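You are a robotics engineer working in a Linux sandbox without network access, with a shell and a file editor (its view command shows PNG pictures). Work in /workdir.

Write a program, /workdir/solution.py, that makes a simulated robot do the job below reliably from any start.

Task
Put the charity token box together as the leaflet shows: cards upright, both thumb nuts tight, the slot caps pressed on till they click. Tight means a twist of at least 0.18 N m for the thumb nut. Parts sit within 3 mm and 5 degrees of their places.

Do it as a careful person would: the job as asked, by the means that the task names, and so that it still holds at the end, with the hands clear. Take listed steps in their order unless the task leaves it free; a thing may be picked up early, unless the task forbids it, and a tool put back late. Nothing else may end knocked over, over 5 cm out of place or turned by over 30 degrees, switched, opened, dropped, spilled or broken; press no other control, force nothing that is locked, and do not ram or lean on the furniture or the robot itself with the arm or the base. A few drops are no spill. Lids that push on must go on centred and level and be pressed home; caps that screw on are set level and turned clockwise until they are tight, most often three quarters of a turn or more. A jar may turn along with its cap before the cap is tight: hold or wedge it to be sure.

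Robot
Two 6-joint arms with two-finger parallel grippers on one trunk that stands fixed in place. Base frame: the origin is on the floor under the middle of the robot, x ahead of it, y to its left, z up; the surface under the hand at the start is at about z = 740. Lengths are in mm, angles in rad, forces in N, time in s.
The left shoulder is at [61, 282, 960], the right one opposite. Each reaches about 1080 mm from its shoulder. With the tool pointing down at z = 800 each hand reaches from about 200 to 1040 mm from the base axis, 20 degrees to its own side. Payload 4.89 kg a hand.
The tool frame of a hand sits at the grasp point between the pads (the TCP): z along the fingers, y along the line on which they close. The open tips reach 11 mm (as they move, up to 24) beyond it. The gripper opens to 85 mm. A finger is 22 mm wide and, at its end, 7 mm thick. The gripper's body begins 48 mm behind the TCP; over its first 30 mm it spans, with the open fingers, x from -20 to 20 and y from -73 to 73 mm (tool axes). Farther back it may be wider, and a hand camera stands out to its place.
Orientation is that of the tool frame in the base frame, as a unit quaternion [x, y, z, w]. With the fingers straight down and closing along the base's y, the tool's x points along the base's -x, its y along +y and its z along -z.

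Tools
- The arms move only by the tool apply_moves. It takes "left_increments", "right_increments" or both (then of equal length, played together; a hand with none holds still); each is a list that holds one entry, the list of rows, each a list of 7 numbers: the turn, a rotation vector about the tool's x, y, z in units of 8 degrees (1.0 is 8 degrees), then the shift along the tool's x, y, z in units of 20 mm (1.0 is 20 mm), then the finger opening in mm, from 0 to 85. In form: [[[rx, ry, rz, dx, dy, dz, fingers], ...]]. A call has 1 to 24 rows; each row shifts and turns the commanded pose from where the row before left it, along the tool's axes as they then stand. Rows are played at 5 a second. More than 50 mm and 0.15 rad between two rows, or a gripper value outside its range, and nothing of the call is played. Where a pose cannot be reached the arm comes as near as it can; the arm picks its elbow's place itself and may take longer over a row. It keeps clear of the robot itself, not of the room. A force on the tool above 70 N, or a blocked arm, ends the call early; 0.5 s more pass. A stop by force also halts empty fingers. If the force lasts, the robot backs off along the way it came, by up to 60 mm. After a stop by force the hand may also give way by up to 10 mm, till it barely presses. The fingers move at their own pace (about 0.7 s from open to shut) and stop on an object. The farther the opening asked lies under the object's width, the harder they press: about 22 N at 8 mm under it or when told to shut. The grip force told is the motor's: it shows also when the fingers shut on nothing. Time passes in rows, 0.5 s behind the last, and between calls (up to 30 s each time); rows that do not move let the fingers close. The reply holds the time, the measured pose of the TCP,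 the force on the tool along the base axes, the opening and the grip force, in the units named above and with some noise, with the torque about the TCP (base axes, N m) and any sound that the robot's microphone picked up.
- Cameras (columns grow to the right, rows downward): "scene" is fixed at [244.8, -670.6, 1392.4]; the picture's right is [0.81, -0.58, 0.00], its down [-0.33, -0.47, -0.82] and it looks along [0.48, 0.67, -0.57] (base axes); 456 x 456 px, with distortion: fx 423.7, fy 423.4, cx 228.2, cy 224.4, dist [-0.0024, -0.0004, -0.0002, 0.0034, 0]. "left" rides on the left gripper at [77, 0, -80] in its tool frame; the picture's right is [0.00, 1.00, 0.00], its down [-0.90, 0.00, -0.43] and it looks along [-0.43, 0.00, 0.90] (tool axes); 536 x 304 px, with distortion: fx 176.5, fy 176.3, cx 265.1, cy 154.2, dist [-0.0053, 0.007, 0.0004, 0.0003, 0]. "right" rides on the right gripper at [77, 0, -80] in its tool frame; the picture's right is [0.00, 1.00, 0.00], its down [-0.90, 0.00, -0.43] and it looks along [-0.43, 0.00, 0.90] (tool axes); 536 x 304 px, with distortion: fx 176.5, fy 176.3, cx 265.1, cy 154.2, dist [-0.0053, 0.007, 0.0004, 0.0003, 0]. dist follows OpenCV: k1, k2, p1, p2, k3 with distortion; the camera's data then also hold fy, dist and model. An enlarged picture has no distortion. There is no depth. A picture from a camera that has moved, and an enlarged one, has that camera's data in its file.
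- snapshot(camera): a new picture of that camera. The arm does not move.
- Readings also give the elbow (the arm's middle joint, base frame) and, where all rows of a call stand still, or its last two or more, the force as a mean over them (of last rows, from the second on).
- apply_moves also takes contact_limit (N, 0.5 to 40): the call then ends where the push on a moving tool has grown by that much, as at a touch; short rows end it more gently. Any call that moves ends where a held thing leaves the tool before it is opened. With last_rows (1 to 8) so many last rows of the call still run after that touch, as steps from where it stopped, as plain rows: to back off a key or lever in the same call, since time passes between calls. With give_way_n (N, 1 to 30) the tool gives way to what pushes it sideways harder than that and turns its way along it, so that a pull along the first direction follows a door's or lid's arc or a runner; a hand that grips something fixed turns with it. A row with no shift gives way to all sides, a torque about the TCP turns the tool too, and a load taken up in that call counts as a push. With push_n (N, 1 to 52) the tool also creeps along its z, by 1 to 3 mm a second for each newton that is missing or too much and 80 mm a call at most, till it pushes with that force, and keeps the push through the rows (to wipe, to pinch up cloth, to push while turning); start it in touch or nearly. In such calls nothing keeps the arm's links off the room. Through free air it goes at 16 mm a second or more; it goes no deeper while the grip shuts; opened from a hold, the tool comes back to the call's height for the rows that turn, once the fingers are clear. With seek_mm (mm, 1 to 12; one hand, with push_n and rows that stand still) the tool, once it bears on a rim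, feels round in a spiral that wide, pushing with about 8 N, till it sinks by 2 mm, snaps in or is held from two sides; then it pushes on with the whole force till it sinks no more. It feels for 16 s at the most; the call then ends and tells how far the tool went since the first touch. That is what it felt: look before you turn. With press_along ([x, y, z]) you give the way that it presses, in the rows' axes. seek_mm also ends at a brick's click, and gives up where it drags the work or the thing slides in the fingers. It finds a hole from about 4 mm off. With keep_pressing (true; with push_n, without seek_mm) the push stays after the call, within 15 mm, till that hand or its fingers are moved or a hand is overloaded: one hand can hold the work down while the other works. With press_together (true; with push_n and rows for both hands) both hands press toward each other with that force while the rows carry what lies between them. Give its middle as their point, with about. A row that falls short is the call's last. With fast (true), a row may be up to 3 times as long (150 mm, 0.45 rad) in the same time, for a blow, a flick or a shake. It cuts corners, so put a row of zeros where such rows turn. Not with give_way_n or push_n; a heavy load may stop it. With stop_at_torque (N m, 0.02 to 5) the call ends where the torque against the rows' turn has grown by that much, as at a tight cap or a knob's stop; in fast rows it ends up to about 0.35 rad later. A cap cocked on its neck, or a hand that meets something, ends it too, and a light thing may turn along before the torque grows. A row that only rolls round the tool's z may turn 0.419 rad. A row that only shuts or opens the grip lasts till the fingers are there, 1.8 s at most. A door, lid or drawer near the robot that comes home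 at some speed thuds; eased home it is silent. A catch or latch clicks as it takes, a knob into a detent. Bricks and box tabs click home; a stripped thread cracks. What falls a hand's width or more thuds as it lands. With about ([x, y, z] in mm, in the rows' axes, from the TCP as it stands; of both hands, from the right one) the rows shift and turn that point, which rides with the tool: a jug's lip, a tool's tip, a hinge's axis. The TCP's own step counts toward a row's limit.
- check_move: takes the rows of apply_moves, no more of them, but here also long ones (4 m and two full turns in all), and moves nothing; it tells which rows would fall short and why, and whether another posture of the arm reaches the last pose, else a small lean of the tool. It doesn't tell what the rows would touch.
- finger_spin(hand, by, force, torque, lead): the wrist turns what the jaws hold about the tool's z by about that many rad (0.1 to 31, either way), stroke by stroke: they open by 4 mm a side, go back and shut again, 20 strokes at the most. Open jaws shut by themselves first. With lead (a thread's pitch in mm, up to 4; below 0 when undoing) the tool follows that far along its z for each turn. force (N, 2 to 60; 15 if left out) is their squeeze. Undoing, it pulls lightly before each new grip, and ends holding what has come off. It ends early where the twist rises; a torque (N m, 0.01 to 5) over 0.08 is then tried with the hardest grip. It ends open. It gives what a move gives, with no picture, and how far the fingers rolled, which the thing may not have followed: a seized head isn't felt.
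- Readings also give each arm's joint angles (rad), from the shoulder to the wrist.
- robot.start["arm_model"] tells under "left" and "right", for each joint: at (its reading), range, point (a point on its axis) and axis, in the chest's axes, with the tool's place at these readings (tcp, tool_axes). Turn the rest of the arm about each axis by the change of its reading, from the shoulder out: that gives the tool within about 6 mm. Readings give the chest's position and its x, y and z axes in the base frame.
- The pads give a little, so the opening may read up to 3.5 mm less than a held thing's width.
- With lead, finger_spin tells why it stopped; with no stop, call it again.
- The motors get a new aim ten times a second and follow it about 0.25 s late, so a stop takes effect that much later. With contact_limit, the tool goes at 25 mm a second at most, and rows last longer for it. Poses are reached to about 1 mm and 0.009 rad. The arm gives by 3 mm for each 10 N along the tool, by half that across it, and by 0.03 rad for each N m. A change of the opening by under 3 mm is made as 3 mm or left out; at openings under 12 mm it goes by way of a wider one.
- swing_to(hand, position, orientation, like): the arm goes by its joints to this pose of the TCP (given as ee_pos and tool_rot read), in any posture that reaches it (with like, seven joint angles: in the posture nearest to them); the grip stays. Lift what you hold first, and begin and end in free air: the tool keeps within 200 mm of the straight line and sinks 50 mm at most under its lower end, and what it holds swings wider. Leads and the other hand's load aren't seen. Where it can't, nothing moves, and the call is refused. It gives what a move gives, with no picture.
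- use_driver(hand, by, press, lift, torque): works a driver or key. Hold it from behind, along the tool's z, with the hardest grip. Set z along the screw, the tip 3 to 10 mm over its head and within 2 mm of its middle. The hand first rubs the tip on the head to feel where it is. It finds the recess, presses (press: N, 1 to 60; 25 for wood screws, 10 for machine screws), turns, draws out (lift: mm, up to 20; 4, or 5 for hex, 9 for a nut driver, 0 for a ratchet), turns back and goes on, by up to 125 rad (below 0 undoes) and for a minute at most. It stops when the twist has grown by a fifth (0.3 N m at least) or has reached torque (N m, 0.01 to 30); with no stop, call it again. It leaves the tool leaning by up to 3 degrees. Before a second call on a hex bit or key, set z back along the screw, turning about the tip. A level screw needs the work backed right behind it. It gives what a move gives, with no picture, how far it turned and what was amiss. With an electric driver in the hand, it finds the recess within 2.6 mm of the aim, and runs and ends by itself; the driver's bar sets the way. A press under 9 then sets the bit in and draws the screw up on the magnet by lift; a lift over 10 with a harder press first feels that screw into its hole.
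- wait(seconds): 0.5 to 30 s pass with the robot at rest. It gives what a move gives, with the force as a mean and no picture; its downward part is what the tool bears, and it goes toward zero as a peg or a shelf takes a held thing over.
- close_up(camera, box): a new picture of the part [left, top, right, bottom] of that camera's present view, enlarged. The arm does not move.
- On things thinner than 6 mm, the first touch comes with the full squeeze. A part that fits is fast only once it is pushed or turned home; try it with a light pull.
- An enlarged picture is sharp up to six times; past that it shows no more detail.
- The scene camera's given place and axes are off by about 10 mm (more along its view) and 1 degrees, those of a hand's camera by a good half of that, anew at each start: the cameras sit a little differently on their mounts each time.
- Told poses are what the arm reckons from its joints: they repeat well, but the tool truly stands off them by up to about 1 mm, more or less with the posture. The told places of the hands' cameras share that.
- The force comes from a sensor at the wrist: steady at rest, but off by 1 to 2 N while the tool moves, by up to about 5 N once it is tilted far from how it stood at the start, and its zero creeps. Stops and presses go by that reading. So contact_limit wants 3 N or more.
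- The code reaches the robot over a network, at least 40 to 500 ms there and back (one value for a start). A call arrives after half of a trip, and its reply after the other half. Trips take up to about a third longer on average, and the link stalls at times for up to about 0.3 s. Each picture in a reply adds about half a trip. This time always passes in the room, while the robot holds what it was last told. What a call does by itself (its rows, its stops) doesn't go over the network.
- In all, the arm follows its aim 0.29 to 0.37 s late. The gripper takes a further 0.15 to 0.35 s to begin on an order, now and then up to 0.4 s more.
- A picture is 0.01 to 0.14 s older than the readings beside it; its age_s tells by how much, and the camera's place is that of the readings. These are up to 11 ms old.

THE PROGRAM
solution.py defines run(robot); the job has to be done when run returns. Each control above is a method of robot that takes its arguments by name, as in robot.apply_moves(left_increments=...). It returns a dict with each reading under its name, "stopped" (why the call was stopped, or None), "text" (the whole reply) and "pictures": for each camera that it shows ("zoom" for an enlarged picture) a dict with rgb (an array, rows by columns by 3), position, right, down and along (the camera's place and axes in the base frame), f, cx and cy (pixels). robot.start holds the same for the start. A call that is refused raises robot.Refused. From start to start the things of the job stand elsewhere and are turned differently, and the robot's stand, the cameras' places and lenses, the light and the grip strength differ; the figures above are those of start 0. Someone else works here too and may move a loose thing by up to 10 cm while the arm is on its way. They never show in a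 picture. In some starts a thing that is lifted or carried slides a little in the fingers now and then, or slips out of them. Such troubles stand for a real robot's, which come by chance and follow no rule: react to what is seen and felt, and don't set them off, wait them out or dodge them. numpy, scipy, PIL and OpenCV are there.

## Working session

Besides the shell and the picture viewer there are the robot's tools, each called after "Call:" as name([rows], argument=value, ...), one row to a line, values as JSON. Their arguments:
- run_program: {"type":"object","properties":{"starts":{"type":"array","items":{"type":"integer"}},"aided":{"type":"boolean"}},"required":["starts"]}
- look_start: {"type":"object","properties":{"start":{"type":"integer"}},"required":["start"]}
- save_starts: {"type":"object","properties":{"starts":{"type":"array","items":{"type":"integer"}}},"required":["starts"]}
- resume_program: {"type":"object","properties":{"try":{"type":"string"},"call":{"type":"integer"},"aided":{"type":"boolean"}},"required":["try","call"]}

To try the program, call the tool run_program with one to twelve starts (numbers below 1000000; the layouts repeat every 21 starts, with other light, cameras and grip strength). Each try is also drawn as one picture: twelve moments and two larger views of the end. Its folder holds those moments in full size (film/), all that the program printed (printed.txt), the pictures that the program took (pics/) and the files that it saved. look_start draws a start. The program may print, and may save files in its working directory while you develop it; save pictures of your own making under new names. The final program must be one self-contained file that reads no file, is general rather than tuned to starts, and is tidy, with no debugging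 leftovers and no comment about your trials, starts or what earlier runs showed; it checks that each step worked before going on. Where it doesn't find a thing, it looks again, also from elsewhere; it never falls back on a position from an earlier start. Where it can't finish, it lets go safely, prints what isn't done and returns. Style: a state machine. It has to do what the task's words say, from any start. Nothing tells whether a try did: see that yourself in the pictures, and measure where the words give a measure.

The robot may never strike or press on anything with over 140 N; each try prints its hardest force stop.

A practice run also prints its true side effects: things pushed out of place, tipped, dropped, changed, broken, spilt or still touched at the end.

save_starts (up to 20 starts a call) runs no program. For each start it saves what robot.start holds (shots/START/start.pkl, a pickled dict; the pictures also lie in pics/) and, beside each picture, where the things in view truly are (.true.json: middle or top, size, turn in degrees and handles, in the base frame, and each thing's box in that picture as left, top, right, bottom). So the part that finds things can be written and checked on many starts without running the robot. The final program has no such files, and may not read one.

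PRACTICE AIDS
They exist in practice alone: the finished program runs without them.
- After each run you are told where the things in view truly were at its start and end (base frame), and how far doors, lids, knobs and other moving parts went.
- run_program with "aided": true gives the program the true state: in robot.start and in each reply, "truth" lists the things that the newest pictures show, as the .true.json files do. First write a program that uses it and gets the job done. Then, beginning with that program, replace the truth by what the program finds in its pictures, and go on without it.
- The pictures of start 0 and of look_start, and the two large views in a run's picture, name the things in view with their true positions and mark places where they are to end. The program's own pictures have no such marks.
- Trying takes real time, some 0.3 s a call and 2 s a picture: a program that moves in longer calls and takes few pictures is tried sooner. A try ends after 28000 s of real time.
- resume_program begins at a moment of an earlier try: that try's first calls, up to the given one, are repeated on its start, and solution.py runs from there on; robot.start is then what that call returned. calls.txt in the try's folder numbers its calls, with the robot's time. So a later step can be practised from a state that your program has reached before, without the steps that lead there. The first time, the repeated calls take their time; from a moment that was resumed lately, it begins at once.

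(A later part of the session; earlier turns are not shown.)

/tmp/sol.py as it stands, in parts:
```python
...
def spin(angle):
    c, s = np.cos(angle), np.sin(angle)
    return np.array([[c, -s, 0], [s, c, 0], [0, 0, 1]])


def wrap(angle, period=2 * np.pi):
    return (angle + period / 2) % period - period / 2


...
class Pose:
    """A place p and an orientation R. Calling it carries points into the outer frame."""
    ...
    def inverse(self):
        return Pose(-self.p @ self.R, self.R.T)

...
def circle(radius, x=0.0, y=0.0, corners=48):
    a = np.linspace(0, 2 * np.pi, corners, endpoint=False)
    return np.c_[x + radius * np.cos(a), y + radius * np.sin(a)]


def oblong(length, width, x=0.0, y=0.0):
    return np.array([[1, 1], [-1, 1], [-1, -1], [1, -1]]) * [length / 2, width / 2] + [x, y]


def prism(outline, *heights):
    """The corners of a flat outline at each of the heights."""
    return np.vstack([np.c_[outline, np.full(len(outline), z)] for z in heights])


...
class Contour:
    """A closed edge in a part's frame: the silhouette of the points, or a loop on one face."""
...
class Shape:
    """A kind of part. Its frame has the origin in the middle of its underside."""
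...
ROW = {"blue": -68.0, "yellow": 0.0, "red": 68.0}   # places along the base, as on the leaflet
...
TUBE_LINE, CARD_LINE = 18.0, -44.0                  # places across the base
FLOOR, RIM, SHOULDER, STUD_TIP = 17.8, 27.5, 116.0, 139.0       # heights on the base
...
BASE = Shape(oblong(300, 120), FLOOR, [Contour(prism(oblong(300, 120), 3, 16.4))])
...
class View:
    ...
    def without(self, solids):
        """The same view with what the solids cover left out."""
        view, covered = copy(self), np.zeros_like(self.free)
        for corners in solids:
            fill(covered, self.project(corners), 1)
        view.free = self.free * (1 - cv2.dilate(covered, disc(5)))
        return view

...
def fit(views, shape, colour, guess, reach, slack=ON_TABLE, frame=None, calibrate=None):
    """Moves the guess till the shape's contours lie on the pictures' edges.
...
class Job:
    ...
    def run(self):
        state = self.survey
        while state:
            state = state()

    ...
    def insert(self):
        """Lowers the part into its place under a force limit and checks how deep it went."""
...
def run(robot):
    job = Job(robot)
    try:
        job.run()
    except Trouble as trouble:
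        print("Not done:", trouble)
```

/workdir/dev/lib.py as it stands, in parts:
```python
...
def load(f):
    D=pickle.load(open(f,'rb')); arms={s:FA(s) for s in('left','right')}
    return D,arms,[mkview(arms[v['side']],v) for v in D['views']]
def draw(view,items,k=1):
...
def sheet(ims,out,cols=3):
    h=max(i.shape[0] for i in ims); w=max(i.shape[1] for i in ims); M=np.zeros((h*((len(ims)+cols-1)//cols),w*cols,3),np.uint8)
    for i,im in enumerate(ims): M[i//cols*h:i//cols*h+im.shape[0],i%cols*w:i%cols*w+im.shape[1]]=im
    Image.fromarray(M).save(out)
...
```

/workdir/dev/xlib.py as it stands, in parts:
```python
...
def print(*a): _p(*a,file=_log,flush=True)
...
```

View /workdir/view/d2.png

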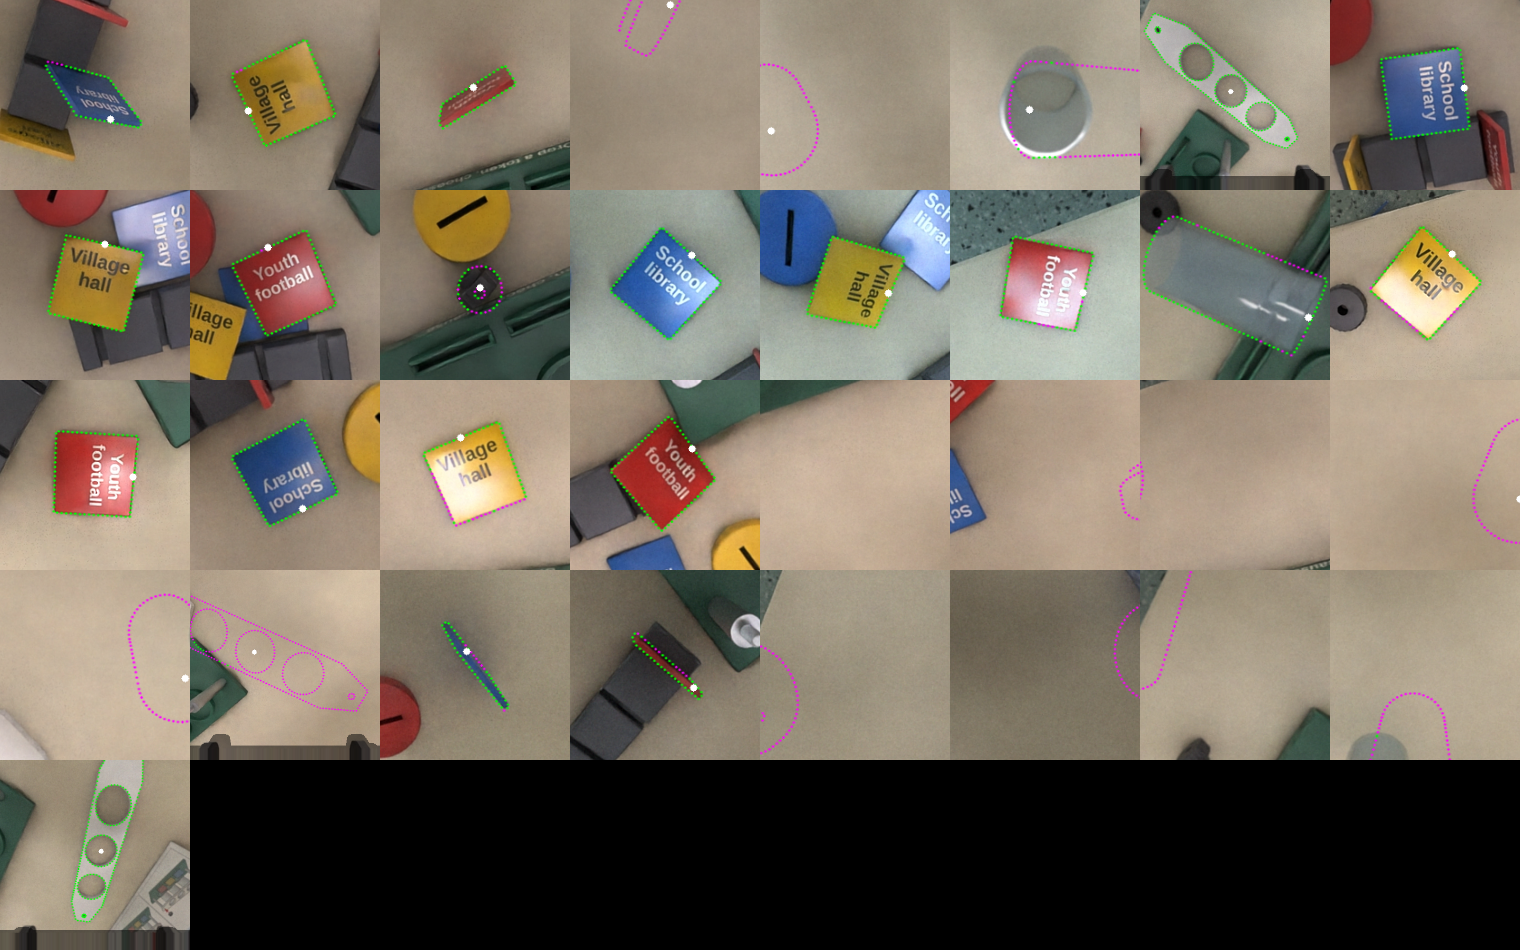

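```bash
cd /workdir && cat > dev/b1.py <<'E'
import sys; sys.path.insert(0,'/workdir/dev')
from lib import *
ims=[]
def mk(c): return Shape(BASE.outline,FLOOR,c)
G=(-1.2,-1.2,-1.2)
slots=[Contour(prism(oblong(51.7,5.3,x,CARD_LINE),RIM),face=1,tint=G) for x in ROW.values()]
rings=[Contour(prism(circle(25.8,x,TUBE_LINE),RIM),face=1,tint=G) for x in ROW.values()]
R=[]
for run in('017_start0','017_start1','017_start4','017_start9','017_start10','016_start26'):
    D,arms,views=load(f'runs/{run}/data.pkl')
    for s,(p,R_) in D['mounts'].items(): arms[s].mount=Pose(p,R_)
    B=[f for f in D['fits'] if f['shape']=='BASE']; ref=[f for f in B if f['state']=='calibrate'][-1]; ref=Pose(*ref['pose'])
    if abs(wrap(ref.yaw+np.pi/2))>1: ref=ref@Pose(R=spin(np.pi))
    last=None
    for i,f in enumerate(D['fits']):
        if f['shape']=='BASE' and f['state']=='insert':
            h=D['fits'][i-1]
            if (h['shape'],h['colour'])==last and h['shape']=='CARD': continue
            last=(h['shape'],h['colour'])
            v=views[f['views'][0]].without([Pose(*h['pose'])(getattr(sol,h['shape']).corners)])
            o=[]
            for S in(BASE,mk(slots),mk(rings),mk(BASE.contours+slots+rings)):
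                pose,s=fit([v],S,'green',ref,2,(2,2,.05,1e-4,1e-4,1e-3)); o.append(np.r_[(ref.inverse()@pose).p[:2],s])
            R.append(o)
            if h['shape']=='CARD': print(run[-7:],h['shape'],v.arm.side[0],*o)
            if len(ims)<4 and len(R)%5==1: ims.append(np.uint8(255*(draw(v,[(S,'green',pose)],1.5)/255)**.7))
sheet(ims,'view/b1.png',2)
E
python3 dev/b1.py
```

```text
_start0 CARD r [-0.    0.29  0.78] [-1.33 -0.36  0.2 ] [-0.92  0.28  0.51] [-0.95  0.29  0.7 ]
_start0 CARD r [-0.    0.56  0.88] [0.24 0.6  0.23] [-0.29  0.38  0.75] [-0.27  0.53  0.83]
_start0 CARD r [-0.    0.64  0.78] [0.77 0.45 0.16] [-0.17  0.54  0.65] [-0.16  0.62  0.74]
_start1 CARD r [0.   0.04 0.73] [-1.15 -0.27  0.16] [-0.48  0.04  0.43] [-0.48  0.03  0.63]
_start1 CARD r [0.   0.01 0.8 ] [0.7  0.12 0.14] [0.56 0.16 0.46] [0.58 0.03 0.65]
_start1 CARD r [0.   0.06 0.72] [ 0.44 -0.02  0.15] [ 1.36 -0.22  0.61] [0.34 0.07 0.64]
_start4 CARD r [0.   0.55 0.76] [-0.41  0.3   0.28] [-0.51 -0.03  0.71] [0.39 0.54 0.72]
_start4 CARD r [0.   1.07 0.81] [0.6  0.92 0.19] [0.43 0.99 0.8 ] [0.44 1.04 0.81]
_start4 CARD r [0.   0.81 0.75] [0.33 0.59 0.24] [0.06 0.66 0.74] [0.1  0.77 0.83]
_start9 CARD r [0.28 0.27 0.78] [ 0.67 -0.    0.18] [ 0.68 -0.02  0.65] [0.67 0.18 0.58]
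_start9 CARD r [ 0.   -0.05  0.78] [ 0.33 -0.37  0.25] [ 0.25 -0.2   0.82] [ 0.25 -0.11  0.82]
_start9 CARD r [0.   0.37 0.56] [0.18 0.   0.05] [0.02 0.29 0.63] [0.05 0.35 0.51]
start10 CARD l [0.   0.21 0.82] [-0.62  0.07  0.16] [-0.06  0.18  0.46] [-0.07  0.2   0.69]
start10 CARD r [-0.    0.47  0.82] [0.15 0.37 0.23] [0.12 0.55 0.71] [0.13 0.48 0.79]
start10 CARD l [-0.26  0.03  0.97] [0.05 0.52 0.01] [-0.16  0.04  0.36] [-0.16  0.04  0.41]
start26 CARD l [0.   0.29 0.91] [-0.01 -0.05  0.44] [-0.49  0.5   0.59] [0.14 0.3  0.72]
start26 CARD l [0.  0.3 1. ] [-0.    0.74  0.13] [0.23 0.4  0.66] [0.24 0.33 0.78]
start26 CARD l [0.   0.25 0.77] [ 0.48 -0.13  0.16] [-0.19  0.02  0.57] [-0.18  0.17  0.71]
```

View /workdir/view/b1.png

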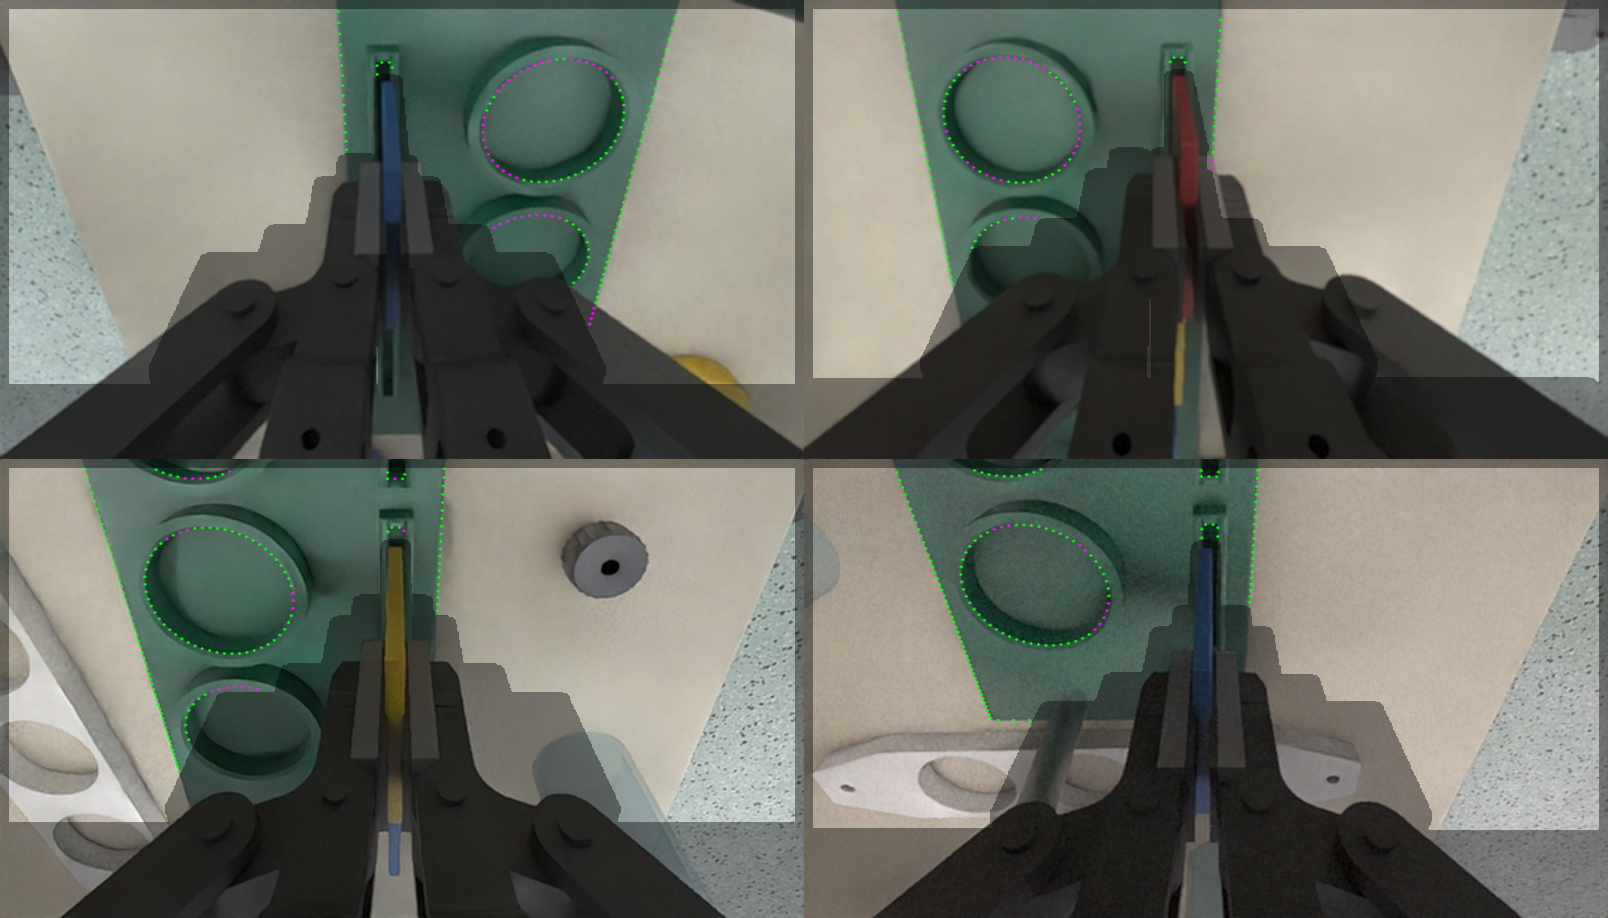

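```bash
cd /workdir/dev; wc -l src/* src_v1/* probe.py build.sh; cat build.sh; cat src/p1_geom.py src/p2_arm.py
```

```text
   107 src/p1_geom.py
   189 src/p2_arm.py
   147 src/p3_shapes.py
   347 src/p4_vision.py
   124 src/p5_plan.py
   389 src/p6_job.py
   107 src_v1/p1_geom.py
   189 src_v1/p2_arm.py
   118 src_v1/p3_shapes.py
   275 src_v1/p4_vision.py
   124 src_v1/p5_plan.py
   389 src_v1/p6_job.py
    75 probe.py
    14 build.sh
  2594 total
#!/bin/bash
# build.sh [final] [extra file]
cd /workdir; cat dev/src/p*.py > solution.py
if [ "$1" != final ]; then
  python3 - <<'P' >> solution.py
import re
s=open('/workdir/dev/src/p6_job.py').read(); s=s[s.index('# ---- states'):]
names=sorted(set(re.findall(r'return self\.(\w+)(?: if [^\n]*? else self\.(\w+))?\s*\n',s)))
st=sorted({n for pair in names for n in pair if n}|{'survey'})
print('\nSTATES_ =',[n for n in st if re.search(r'def %s\(self\):'%n,s)])
P
  cat dev/probe.py $1 >> solution.py
fi
python3 -c "import solution" && grep -c "" solution.py; grep "^STATES_" solution.py
"""Puts the charity token box together: cards, tubes, top plate, thumb nuts, slot caps.

The hand cameras find the parts by colour and measure them by their edges. Each part is planned,
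picked, measured in the fingers, set in under a force limit and looked at again. Parts that no
arm can take straight to their place are first moved to a free spot. `Job` is the state machine.

Lengths are in mm, angles in rad, forces in N; places are in the robot's base frame.
"""
from copy import copy
from dataclasses import dataclass
from functools import cache

import cv2
import numpy as np
from scipy import ndimage
from scipy.spatial.transform import Rotation

deg = np.radians

TABLE = 740.0                       # height of the table top
AREA = (520, 1200, -720, 800)       # x and y range of the table that is searched
CLEAR = TABLE + 160                 # all that travels stays above this height
UP = np.array([0.0, 0.0, 1.0])
DOWN = np.diag([-1.0, 1.0, -1.0])   # tool pointing down, camera on the robot's side


# ---------------------------------------------------------------------------------- geometry

def turn(rotvec):
    return Rotation.from_rotvec(rotvec).as_matrix()


def rotvec(R):
    return Rotation.from_matrix(R).as_rotvec()


def spin(angle):
    c, s = np.cos(angle), np.sin(angle)
    return np.array([[c, -s, 0], [s, c, 0], [0, 0, 1]])


def wrap(angle, period=2 * np.pi):
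    return (angle + period / 2) % period - period / 2


def swing(a, b):
    """The shortest turn from direction a to direction b, as a rotation vector."""
    axis = np.cross(a, b)
    size = np.linalg.norm(axis)
    return axis * np.arctan2(size, a @ b) / max(size, 1e-12)


class Pose:
    """A place p and an orientation R. Calling it carries points into the outer frame."""

    def __init__(self, p=(0, 0, 0), R=np.eye(3)):
        self.p, self.R = np.array(p, float), np.array(R, float)

    def __matmul__(self, other):
        return Pose(self(other.p), self.R @ other.R)

    def __call__(self, points):
        return np.asarray(points) @ self.R.T + self.p

    def inverse(self):
        return Pose(-self.p @ self.R, self.R.T)

    def shifted(self, by):
        return Pose(self.p + by, self.R)

    def raised(self, by):
        return self.shifted(by * UP)

    def turned(self, by):
        return Pose(self.p, turn(by) @ self.R)

    @property
    def yaw(self):
        return np.arctan2(self.R[1, 0], self.R[0, 0])

    @property
    def tilt(self):
        return np.arccos(np.clip(self.R[2, 2], -1, 1))


def circle(radius, x=0.0, y=0.0, corners=48):
    a = np.linspace(0, 2 * np.pi, corners, endpoint=False)
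    return np.c_[x + radius * np.cos(a), y + radius * np.sin(a)]


def oblong(length, width, x=0.0, y=0.0):
    return np.array([[1, 1], [-1, 1], [-1, -1], [1, -1]]) * [length / 2, width / 2] + [x, y]


def prism(outline, *heights):
    """The corners of a flat outline at each of the heights."""
    return np.vstack([np.c_[outline, np.full(len(outline), z)] for z in heights])


def block(xs, ys, zs):
    return np.array([[x, y, z] for x in xs for y in ys for z in zs], float)


def hull(points):
    """Indices of the convex hull of points in a plane, in order."""
    return cv2.convexHull(np.float32(points), returnPoints=False).ravel()


# -------------------------------------------------------------------------------------- arms

def fingertip(opening):
    """How far the fingertips reach beyond the TCP."""
    return np.interp(opening, [0, 10, 28, 50, 60, 72, 85], [24, 24.2, 23.6, 20.9, 19, 15.7, 11])


def finger_blocks(opening):
    """Pads, their backings and the links of both fingers as x, y, z ranges in the tool frame."""
    w, tip = opening / 2, fingertip(opening)
    one = [((-11, 11), (w, w + 7), (tip - 38, tip)),
           ((-8, 8), (w, w + 13), (tip - 40, tip - 6)),
           ((-14, 14), (w, w + 20), (tip - 56, tip - 32)),
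           ((-14, 14), (w, w + 31), (tip - 62, tip - 40))]
    return [(xs, (side * ys[0], side * ys[1]), zs) for xs, ys, zs in one for side in (1, -1)]


BODY_BLOCKS = [((-22, 22), (-55, 55), (-70, -46)),      # palm
               ((-24, 24), (-76, 76), (-105, -62)),     # knuckles
               ((-60, 42), (-42, 42), (-190, -72)),     # housing
               ((42, 104), (-24, 24), (-132, -71))]     # camera
NOTHING = np.empty((0, 3))
CAMERA = Pose([77, 0, -80], turn([0, -deg(25.5), 0]) @ spin(deg(90)))   # in the tool frame


@cache
def hand_points(opening):
    """Points all through the hand, in the tool frame."""
    return np.vstack([block(*(np.linspace(a, b, int(abs(b - a) / spacing) + 2) for a, b in ranges))
                      for blocks, spacing in ((finger_blocks(opening), 9), (BODY_BLOCKS, 17))
                      for ranges in blocks])


class Arm:
    """One arm: what it can reach, how it moves and what its camera sees."""

    STRETCH = 812       # farthest distance from the shoulder to the first wrist joint
    ROLL = 2.8          # farthest roll of the tool from the arm's plane

    def __init__(self, link, side):
        self.link, self.side = link, side
        self.sign = 1 if side == "left" else -1
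        self.shoulder = np.add(link.reading["chest position"], [60, 420 * self.sign, 0])
        self.home = Pose([500, 520 * self.sign, 1060], DOWN)
        self.lens = link.robot.start["pictures"][side]
        self.mount = Pose()     # the camera's true place in the frame of its told place
        self.asked = 85.0       # the opening last asked for
        self.load = NOTHING     # corners of what it holds, in the tool frame

    def read(self, name):
        return self.link.reading[f"{self.side}_{name}"]

    @property
    def pose(self):
        return Pose(self.read("ee_pos"), Rotation.from_quat(self.read("tool_rot")).as_matrix())

    def posture(self, p, R):
        """For tool poses: the wrist's three joints from the hand inward, and the tool's roll."""
        outer = p - 242 * R[..., 2]
        x, y, _ = np.moveaxis(outer - self.shoulder, -1, 0)
        bearing = np.arctan2(y, x) + self.sign * np.arcsin(134 / np.maximum(np.hypot(x, y), 134))
        across = np.stack([-np.sin(bearing), np.cos(bearing), 0 * bearing], axis=-1)
        ahead = np.cross(R[..., 2], across)
        ahead /= np.linalg.norm(ahead, axis=-1, keepdims=True)
        middle = outer - 100 * ahead
        roll = np.arctan2(-np.sum(R[..., 1] * ahead, -1), -np.sum(R[..., 0] * ahead, -1))
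        return (outer, middle, middle + 134 * self.sign * across), roll

    def stretch(self, p, R):
        return np.linalg.norm(self.posture(p, R)[0][2] - self.shoulder, axis=-1)

    def bearing(self, point):
        """The yaw at which the tool is not rolled when it points down at the point."""
        return -self.posture(point, DOWN)[1]

    def angles(self, tool):
        """The tool's yaw, counted the way the wrist can get there, and its lean as a turn."""
        lean = swing(-UP, tool.R[:, 2])
        about = self.bearing(tool.p) + self.posture(tool.p, tool.R)[1]
        return about + wrap(Pose(R=turn(-lean) @ tool.R @ DOWN).yaw - about), lean

    def outward(self, point):
        """The axis about which the tool leans away from the shoulder."""
        x, y, _ = point - self.shoulder
        return np.array([y, -x, 0]) / np.hypot(x, y)

    def eased(self, tool):
        """The pose, leaning outward and then drawn in as far as it takes to reach it."""
        axis = self.outward(tool.p)
        while (stretch := self.stretch(tool.p, tool.R)) > self.STRETCH:
            leaning = tool.turned(axis * deg(0.5))
            if self.stretch(leaning.p, leaning.R) < stretch - 0.3:
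                tool = leaning
            else:
                tool = tool.shifted(np.cross(axis, UP) * 3)
        return tool

    def between(self, start, end, step=45):
        """Reachable poses one row apart from start to end."""
        (yaw0, lean0), (yaw1, lean1) = self.angles(start), self.angles(end)
        turning = np.linalg.norm(lean1 - lean0 + (yaw1 - yaw0) * UP)
        count = int(max(np.linalg.norm(end.p - start.p) / step, turning / 0.13)) + 1
        return [self.eased(Pose(start.p + t * (end.p - start.p),
                                turn(lean0 + t * (lean1 - lean0))
                                @ spin(yaw0 + t * (yaw1 - yaw0)) @ DOWN))
                for t in np.arange(1, count + 1) / count]

    def play(self, rows, **options):
        rows = [[float(v) for v in row] + [float(self.asked)] for row in rows]
        return self.link.call("apply_moves", **{f"{self.side}_increments": [rows]}, **options)

    def follow(self, poses, **options):
        """Moves through the poses; tells why it stopped early, if it did."""
        rows, last = [], self.pose
        for pose in poses:
            roll = rotvec(last.R.T @ pose.R)
            count = int(max(np.linalg.norm(roll) / 0.145, np.linalg.norm(pose.p - last.p) / 49)) + 1
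            for i in range(count):
                axes = last.R @ turn(roll * i / count)
                rows.append(np.r_[roll / deg(8), (pose.p - last.p) @ axes / 20] / count)
            last = pose
        for first in range(0, len(rows), 24):
            stopped = self.play(rows[first:first + 24], **options)["stopped"]
            if stopped:
                return stopped
        return None

    def move(self, goal, step=45, **options):
        return self.follow(self.between(self.pose, goal, step), **options)

    def aloft(self, tool):
        """The pose, raised till the hand and what it holds are clear of all on the table."""
        lowest = self.eased(tool)(np.r_[hand_points(0.0), self.load])[:, 2].min()
        return tool.raised(max(0.0, CLEAR - lowest))

    def travel(self, goal):
        """Goes up, across and down to the goal."""
        corners = [self.pose, self.aloft(self.pose), self.aloft(goal), goal]
        return self.follow([pose for a, b in zip(corners, corners[1:])
                            for pose in self.between(a, b)])

    def grip(self, opening):
        """Asks for an opening and tells the opening that the fingers came to."""
        self.asked = min(opening, 85.0)
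        self.play([np.zeros(6)])
        return self.read("opening")

    def viewpoint(self, point, distance, roll=0.0, lean=0.0):
        """A pose that has the point in the part of the picture that the fingers leave free."""
        axis, yaw = self.outward(point), self.bearing(point) + np.clip(roll, -2.6, 2.6)
        for angle in np.arange(lean, deg(60), deg(1)):
            R = turn(axis * angle) @ spin(yaw) @ DOWN
            tool = Pose(point - R @ (CAMERA.p + distance * np.array([-0.2, 0, 0.98])), R)
            if self.stretch(tool.p, tool.R) <= self.STRETCH:
                break
        return self.eased(tool)

    def look(self, points=None):
        """An enlarged picture that takes in the points, or a wide one."""
        height, width = self.lens["rgb"].shape[:2]
        middle, half = np.array([width / 2, 0.0]), 0.32 * width
        if points is not None:
            rays = (self.pose @ CAMERA @ self.mount).inverse()(points)
            pixels = rays[:, :2] / np.maximum(rays[:, 2:], 1) * self.lens["f"]
            pixels = np.clip(pixels + [self.lens["cx"], self.lens["cy"]], 0, [width, height])
            middle = (pixels.min(0) + pixels.max(0)) / 2
            half = np.clip(np.max(np.ptp(pixels, axis=0) * [1, width / height]) / 2, 50, width / 2)
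        half = half * np.array([1, height / width])
        middle = np.clip(middle, half, [width, height] - half)
        box = [int(round(v)) for v in (*(middle - half), *(middle + half))]
        return View(self, self.link.call("close_up", camera=self.side, box=box)["pictures"]["zoom"])


class Link:
    """The calls to the robot, and its newest readings."""

    def __init__(self, robot):
        self.robot, self.reading = robot, robot.start
        self.heard = []

    def call(self, name, **arguments):
        reply = getattr(self.robot, name)(**arguments)
        if "left_ee_pos" in reply:
            self.reading = reply
        if reply.get("heard"):
            self.heard.append(str(reply["heard"]))
        return reply
```

```bash
cd /workdir/dev; cat src/p3_shapes.py
```

```text
# ------------------------------------------------------------------------------------- parts

# A colour is told by the logarithms of red over green, blue over green and brightness, each less
# the bare table's. Its tint weighs log R, G, B so that it falls by about 1 at the part's edge.
COLOURS = {
    "table": (lambda r, b, v: (abs(r) < 0.06) & (abs(b) < 0.07) & (v > -0.5), None),
    "green": (lambda r, b, v: (r < -0.24) & (b < 0.2) & (v < -0.35), (-2.5, 2.5, 0)),
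    "red": (lambda r, b, v: r > 0.4, (1.2, -1.2, 0)),
    "yellow": (lambda r, b, v: b < -0.35, (0.3, 0.9, -1.2)),
    "blue": (lambda r, b, v: (r < -0.22) & (b > 0.33), (-0.5, -0.7, 1.2)),
    "black": (lambda r, b, v: (abs(r) < 0.18) & (abs(b - 0.15) < 0.2) & (v < -0.5), (-1.2, 0, 0)),
    "white": (lambda r, b, v: (b - r > 0.09) & (r > -0.11) & (v > 0), (0, 0, 3.0)),
    "clear": (lambda r, b, v: (abs(r + 0.16) < 0.09) & (b > 0.04) & (abs(v + 0.23) < 0.32),
              (-2.0, -4.0, 6.0)),
}
OPENING = (-0.6, -0.6, -0.6)    # tint of a slot or hole, which is darker than what is round it


@dataclass(eq=False)
class Contour:
    """A closed edge in a part's frame: the silhouette of the points, or a loop on one face."""
    points: np.ndarray
    face: int = 0               # 1 for a loop on the top, -1 for one on the underside
    sign: int = 1               # -1 where the part's colour is outside the loop
    tint: tuple = None          # the part's own if left out
    beside: np.ndarray = None   # corners of a piece outside whose silhouette alone it shows


@dataclass(frozen=True)
class Hold:
    """A way to take a part between the jaws."""
    width: float
    depth: float                # height on the lying part down to which the fingers go
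    offset: float = 0.0         # along x
    yaw: float = 0.0            # 0: the jaws close along y
    lying: Pose = Pose()        # the part in the frame in which these are measured
    gap: float = 18.0           # how much wider than the part the jaws open to take it


@dataclass(eq=False)
class Shape:
    """A kind of part. Its frame has the origin in the middle of its underside."""
    outline: np.ndarray
    height: float
    contours: list
    holds: tuple = ()
    any_yaw: bool = False       # else it fits its place only one way or half a turn from that
    lean: float = 0.0           # how far the tool may lean when it sets the part in
    entry: float = 0.0          # height over its seat at which it can first touch
    play: float = 2.8           # height over its seat within which it has surely gone in
    rest: float = 0.0           # height over the table at which it waits

    @property
    def corners(self):
        return prism(self.outline, 0, self.height)

    @property
    def middle(self):
        return self.height / 2 * UP

    @property
    def round(self):
        return np.ptp(np.linalg.norm(self.outline, axis=1)) < 0.1 and len(self.outline) > 4

    @property
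    def yaws(self):
        """At how many yaws round the part a hold is tried."""
        return 24 if self.round else 2

    def turned(self, by):
        """The pose after a turn about its middle."""
        return Pose(self.middle, turn(by)) @ Pose(-self.middle)


ROW = {"blue": -68.0, "yellow": 0.0, "red": 68.0}   # places along the base, as on the leaflet
STUDS = {"left": -135.0, "right": 135.0}
TUBE_LINE, CARD_LINE = 18.0, -44.0                  # places across the base
FLOOR, RIM, SHOULDER, STUD_TIP = 17.8, 27.5, 116.0, 139.0       # heights on the base

PLATE_OUTLINE = np.array([[149, 14], [106, 30.5], [-106, 30.5], [-149, 14],
                          [-149, -14], [-106, -30.5], [106, -30.5], [149, -14]])
KNURL = np.r_[prism(circle(13.0), 5), prism(circle(13.85), 6, 16), prism(circle(13.5), 17)]
FLANGE = np.r_[prism(circle(28.5), 6.5, 18), prism(circle(27.7), 19)]
ON_ITS_FACE = Pose([0, 25, 2], turn([np.pi / 2, 0, 0]))
UPTURNED = turn([0, np.pi, 0])

BASE = Shape(oblong(300, 120), FLOOR, [Contour(prism(oblong(300, 120), 3, 16.4))])
RACK = Shape(oblong(40, 116), 16, [Contour(prism(oblong(40, 116), 1, 16))])
CARD = Shape(oblong(50, 4), 50, [Contour(prism(oblong(50, 4), 0, 50))],
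             holds=(Hold(4, 24), *(Hold(50, 0.5, yaw=k * np.pi / 2, lying=ON_ITS_FACE, gap=8)
                                   for k in range(4))),
             lean=deg(56), entry=9, rest=5)
TUBE = Shape(circle(25), 102.6, [Contour(prism(circle(25), 0, 102.6))],
             holds=(Hold(50, 70),), any_yaw=True, lean=deg(16), entry=10)
PLATE = Shape(PLATE_OUTLINE, 12,
              [Contour(prism(PLATE_OUTLINE, 12), face=1)]
              + [Contour(prism(circle(radius, x), 12), face=1, sign=-1)
                 for radius, places in ((26.1, ROW), (3.6, STUDS)) for x in places.values()],
              holds=(Hold(61, 2.8), Hold(20, 2.8, 34, np.pi / 2), Hold(20, 2.8, -34, np.pi / 2)),
              lean=deg(21), entry=STUD_TIP - SHOULDER)
NUT = Shape(circle(13.9), 17,
            [Contour(KNURL), Contour(prism(circle(7.5), 0, 5), beside=KNURL),
             Contour(prism(circle(3.15), 17), face=1, tint=OPENING),
             Contour(prism(circle(3.15), 0), face=-1, tint=OPENING)],
            holds=(Hold(27.5, 4.5), Hold(27.5, 2.8), Hold(27.5, 2, lying=Pose(17 * UP, UPTURNED))),
            any_yaw=True, lean=deg(1), entry=11, play=8)
CAP = Shape(circle(28.5), 19,
            [Contour(FLANGE), Contour(prism(circle(23), 0, 6.5), beside=FLANGE),
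             Contour(prism(oblong(31.5, 3.6), 19), face=1, tint=OPENING),
             Contour(prism(oblong(31.5, 3.6), 0), face=-1, tint=OPENING)],
            holds=(Hold(57, 8.5), Hold(57, 3), Hold(57, 2, lying=Pose(19 * UP, UPTURNED))),
            lean=deg(16), entry=5.5)


@dataclass(eq=False)
class Part:
    shape: Shape
    colour: str
    pose: Pose = None       # where it was last seen


@dataclass(eq=False)
class Place:
    """Where a part belongs."""
    name: str
    shape: Shape
    colour: str
    seat: Pose              # in the frame of the box's base
    part: Part = None
    done: bool = False
    tries: int = 0


def leaflet():
    """The places in the order in which they are filled."""
    top = SHOULDER + PLATE.height
    return ([Place(f"{colour} card", CARD, colour, Pose([x, CARD_LINE, FLOOR]))
             for colour, x in ROW.items()]
            + [Place(f"tube behind the {colour} card", TUBE, "clear", Pose([x, TUBE_LINE, FLOOR]))
               for colour, x in reversed(ROW.items())]
            + [Place("top plate", PLATE, "white", Pose([0, TUBE_LINE, SHOULDER]))]
            + [Place(f"{side} thumb nut", NUT, "black", Pose([x, TUBE_LINE, top]))
               for side, x in STUDS.items()]
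            + [Place(f"{colour} cap", CAP, colour, Pose([x, TUBE_LINE, top - CAP.entry]))
               for colour, x in ROW.items()])
```

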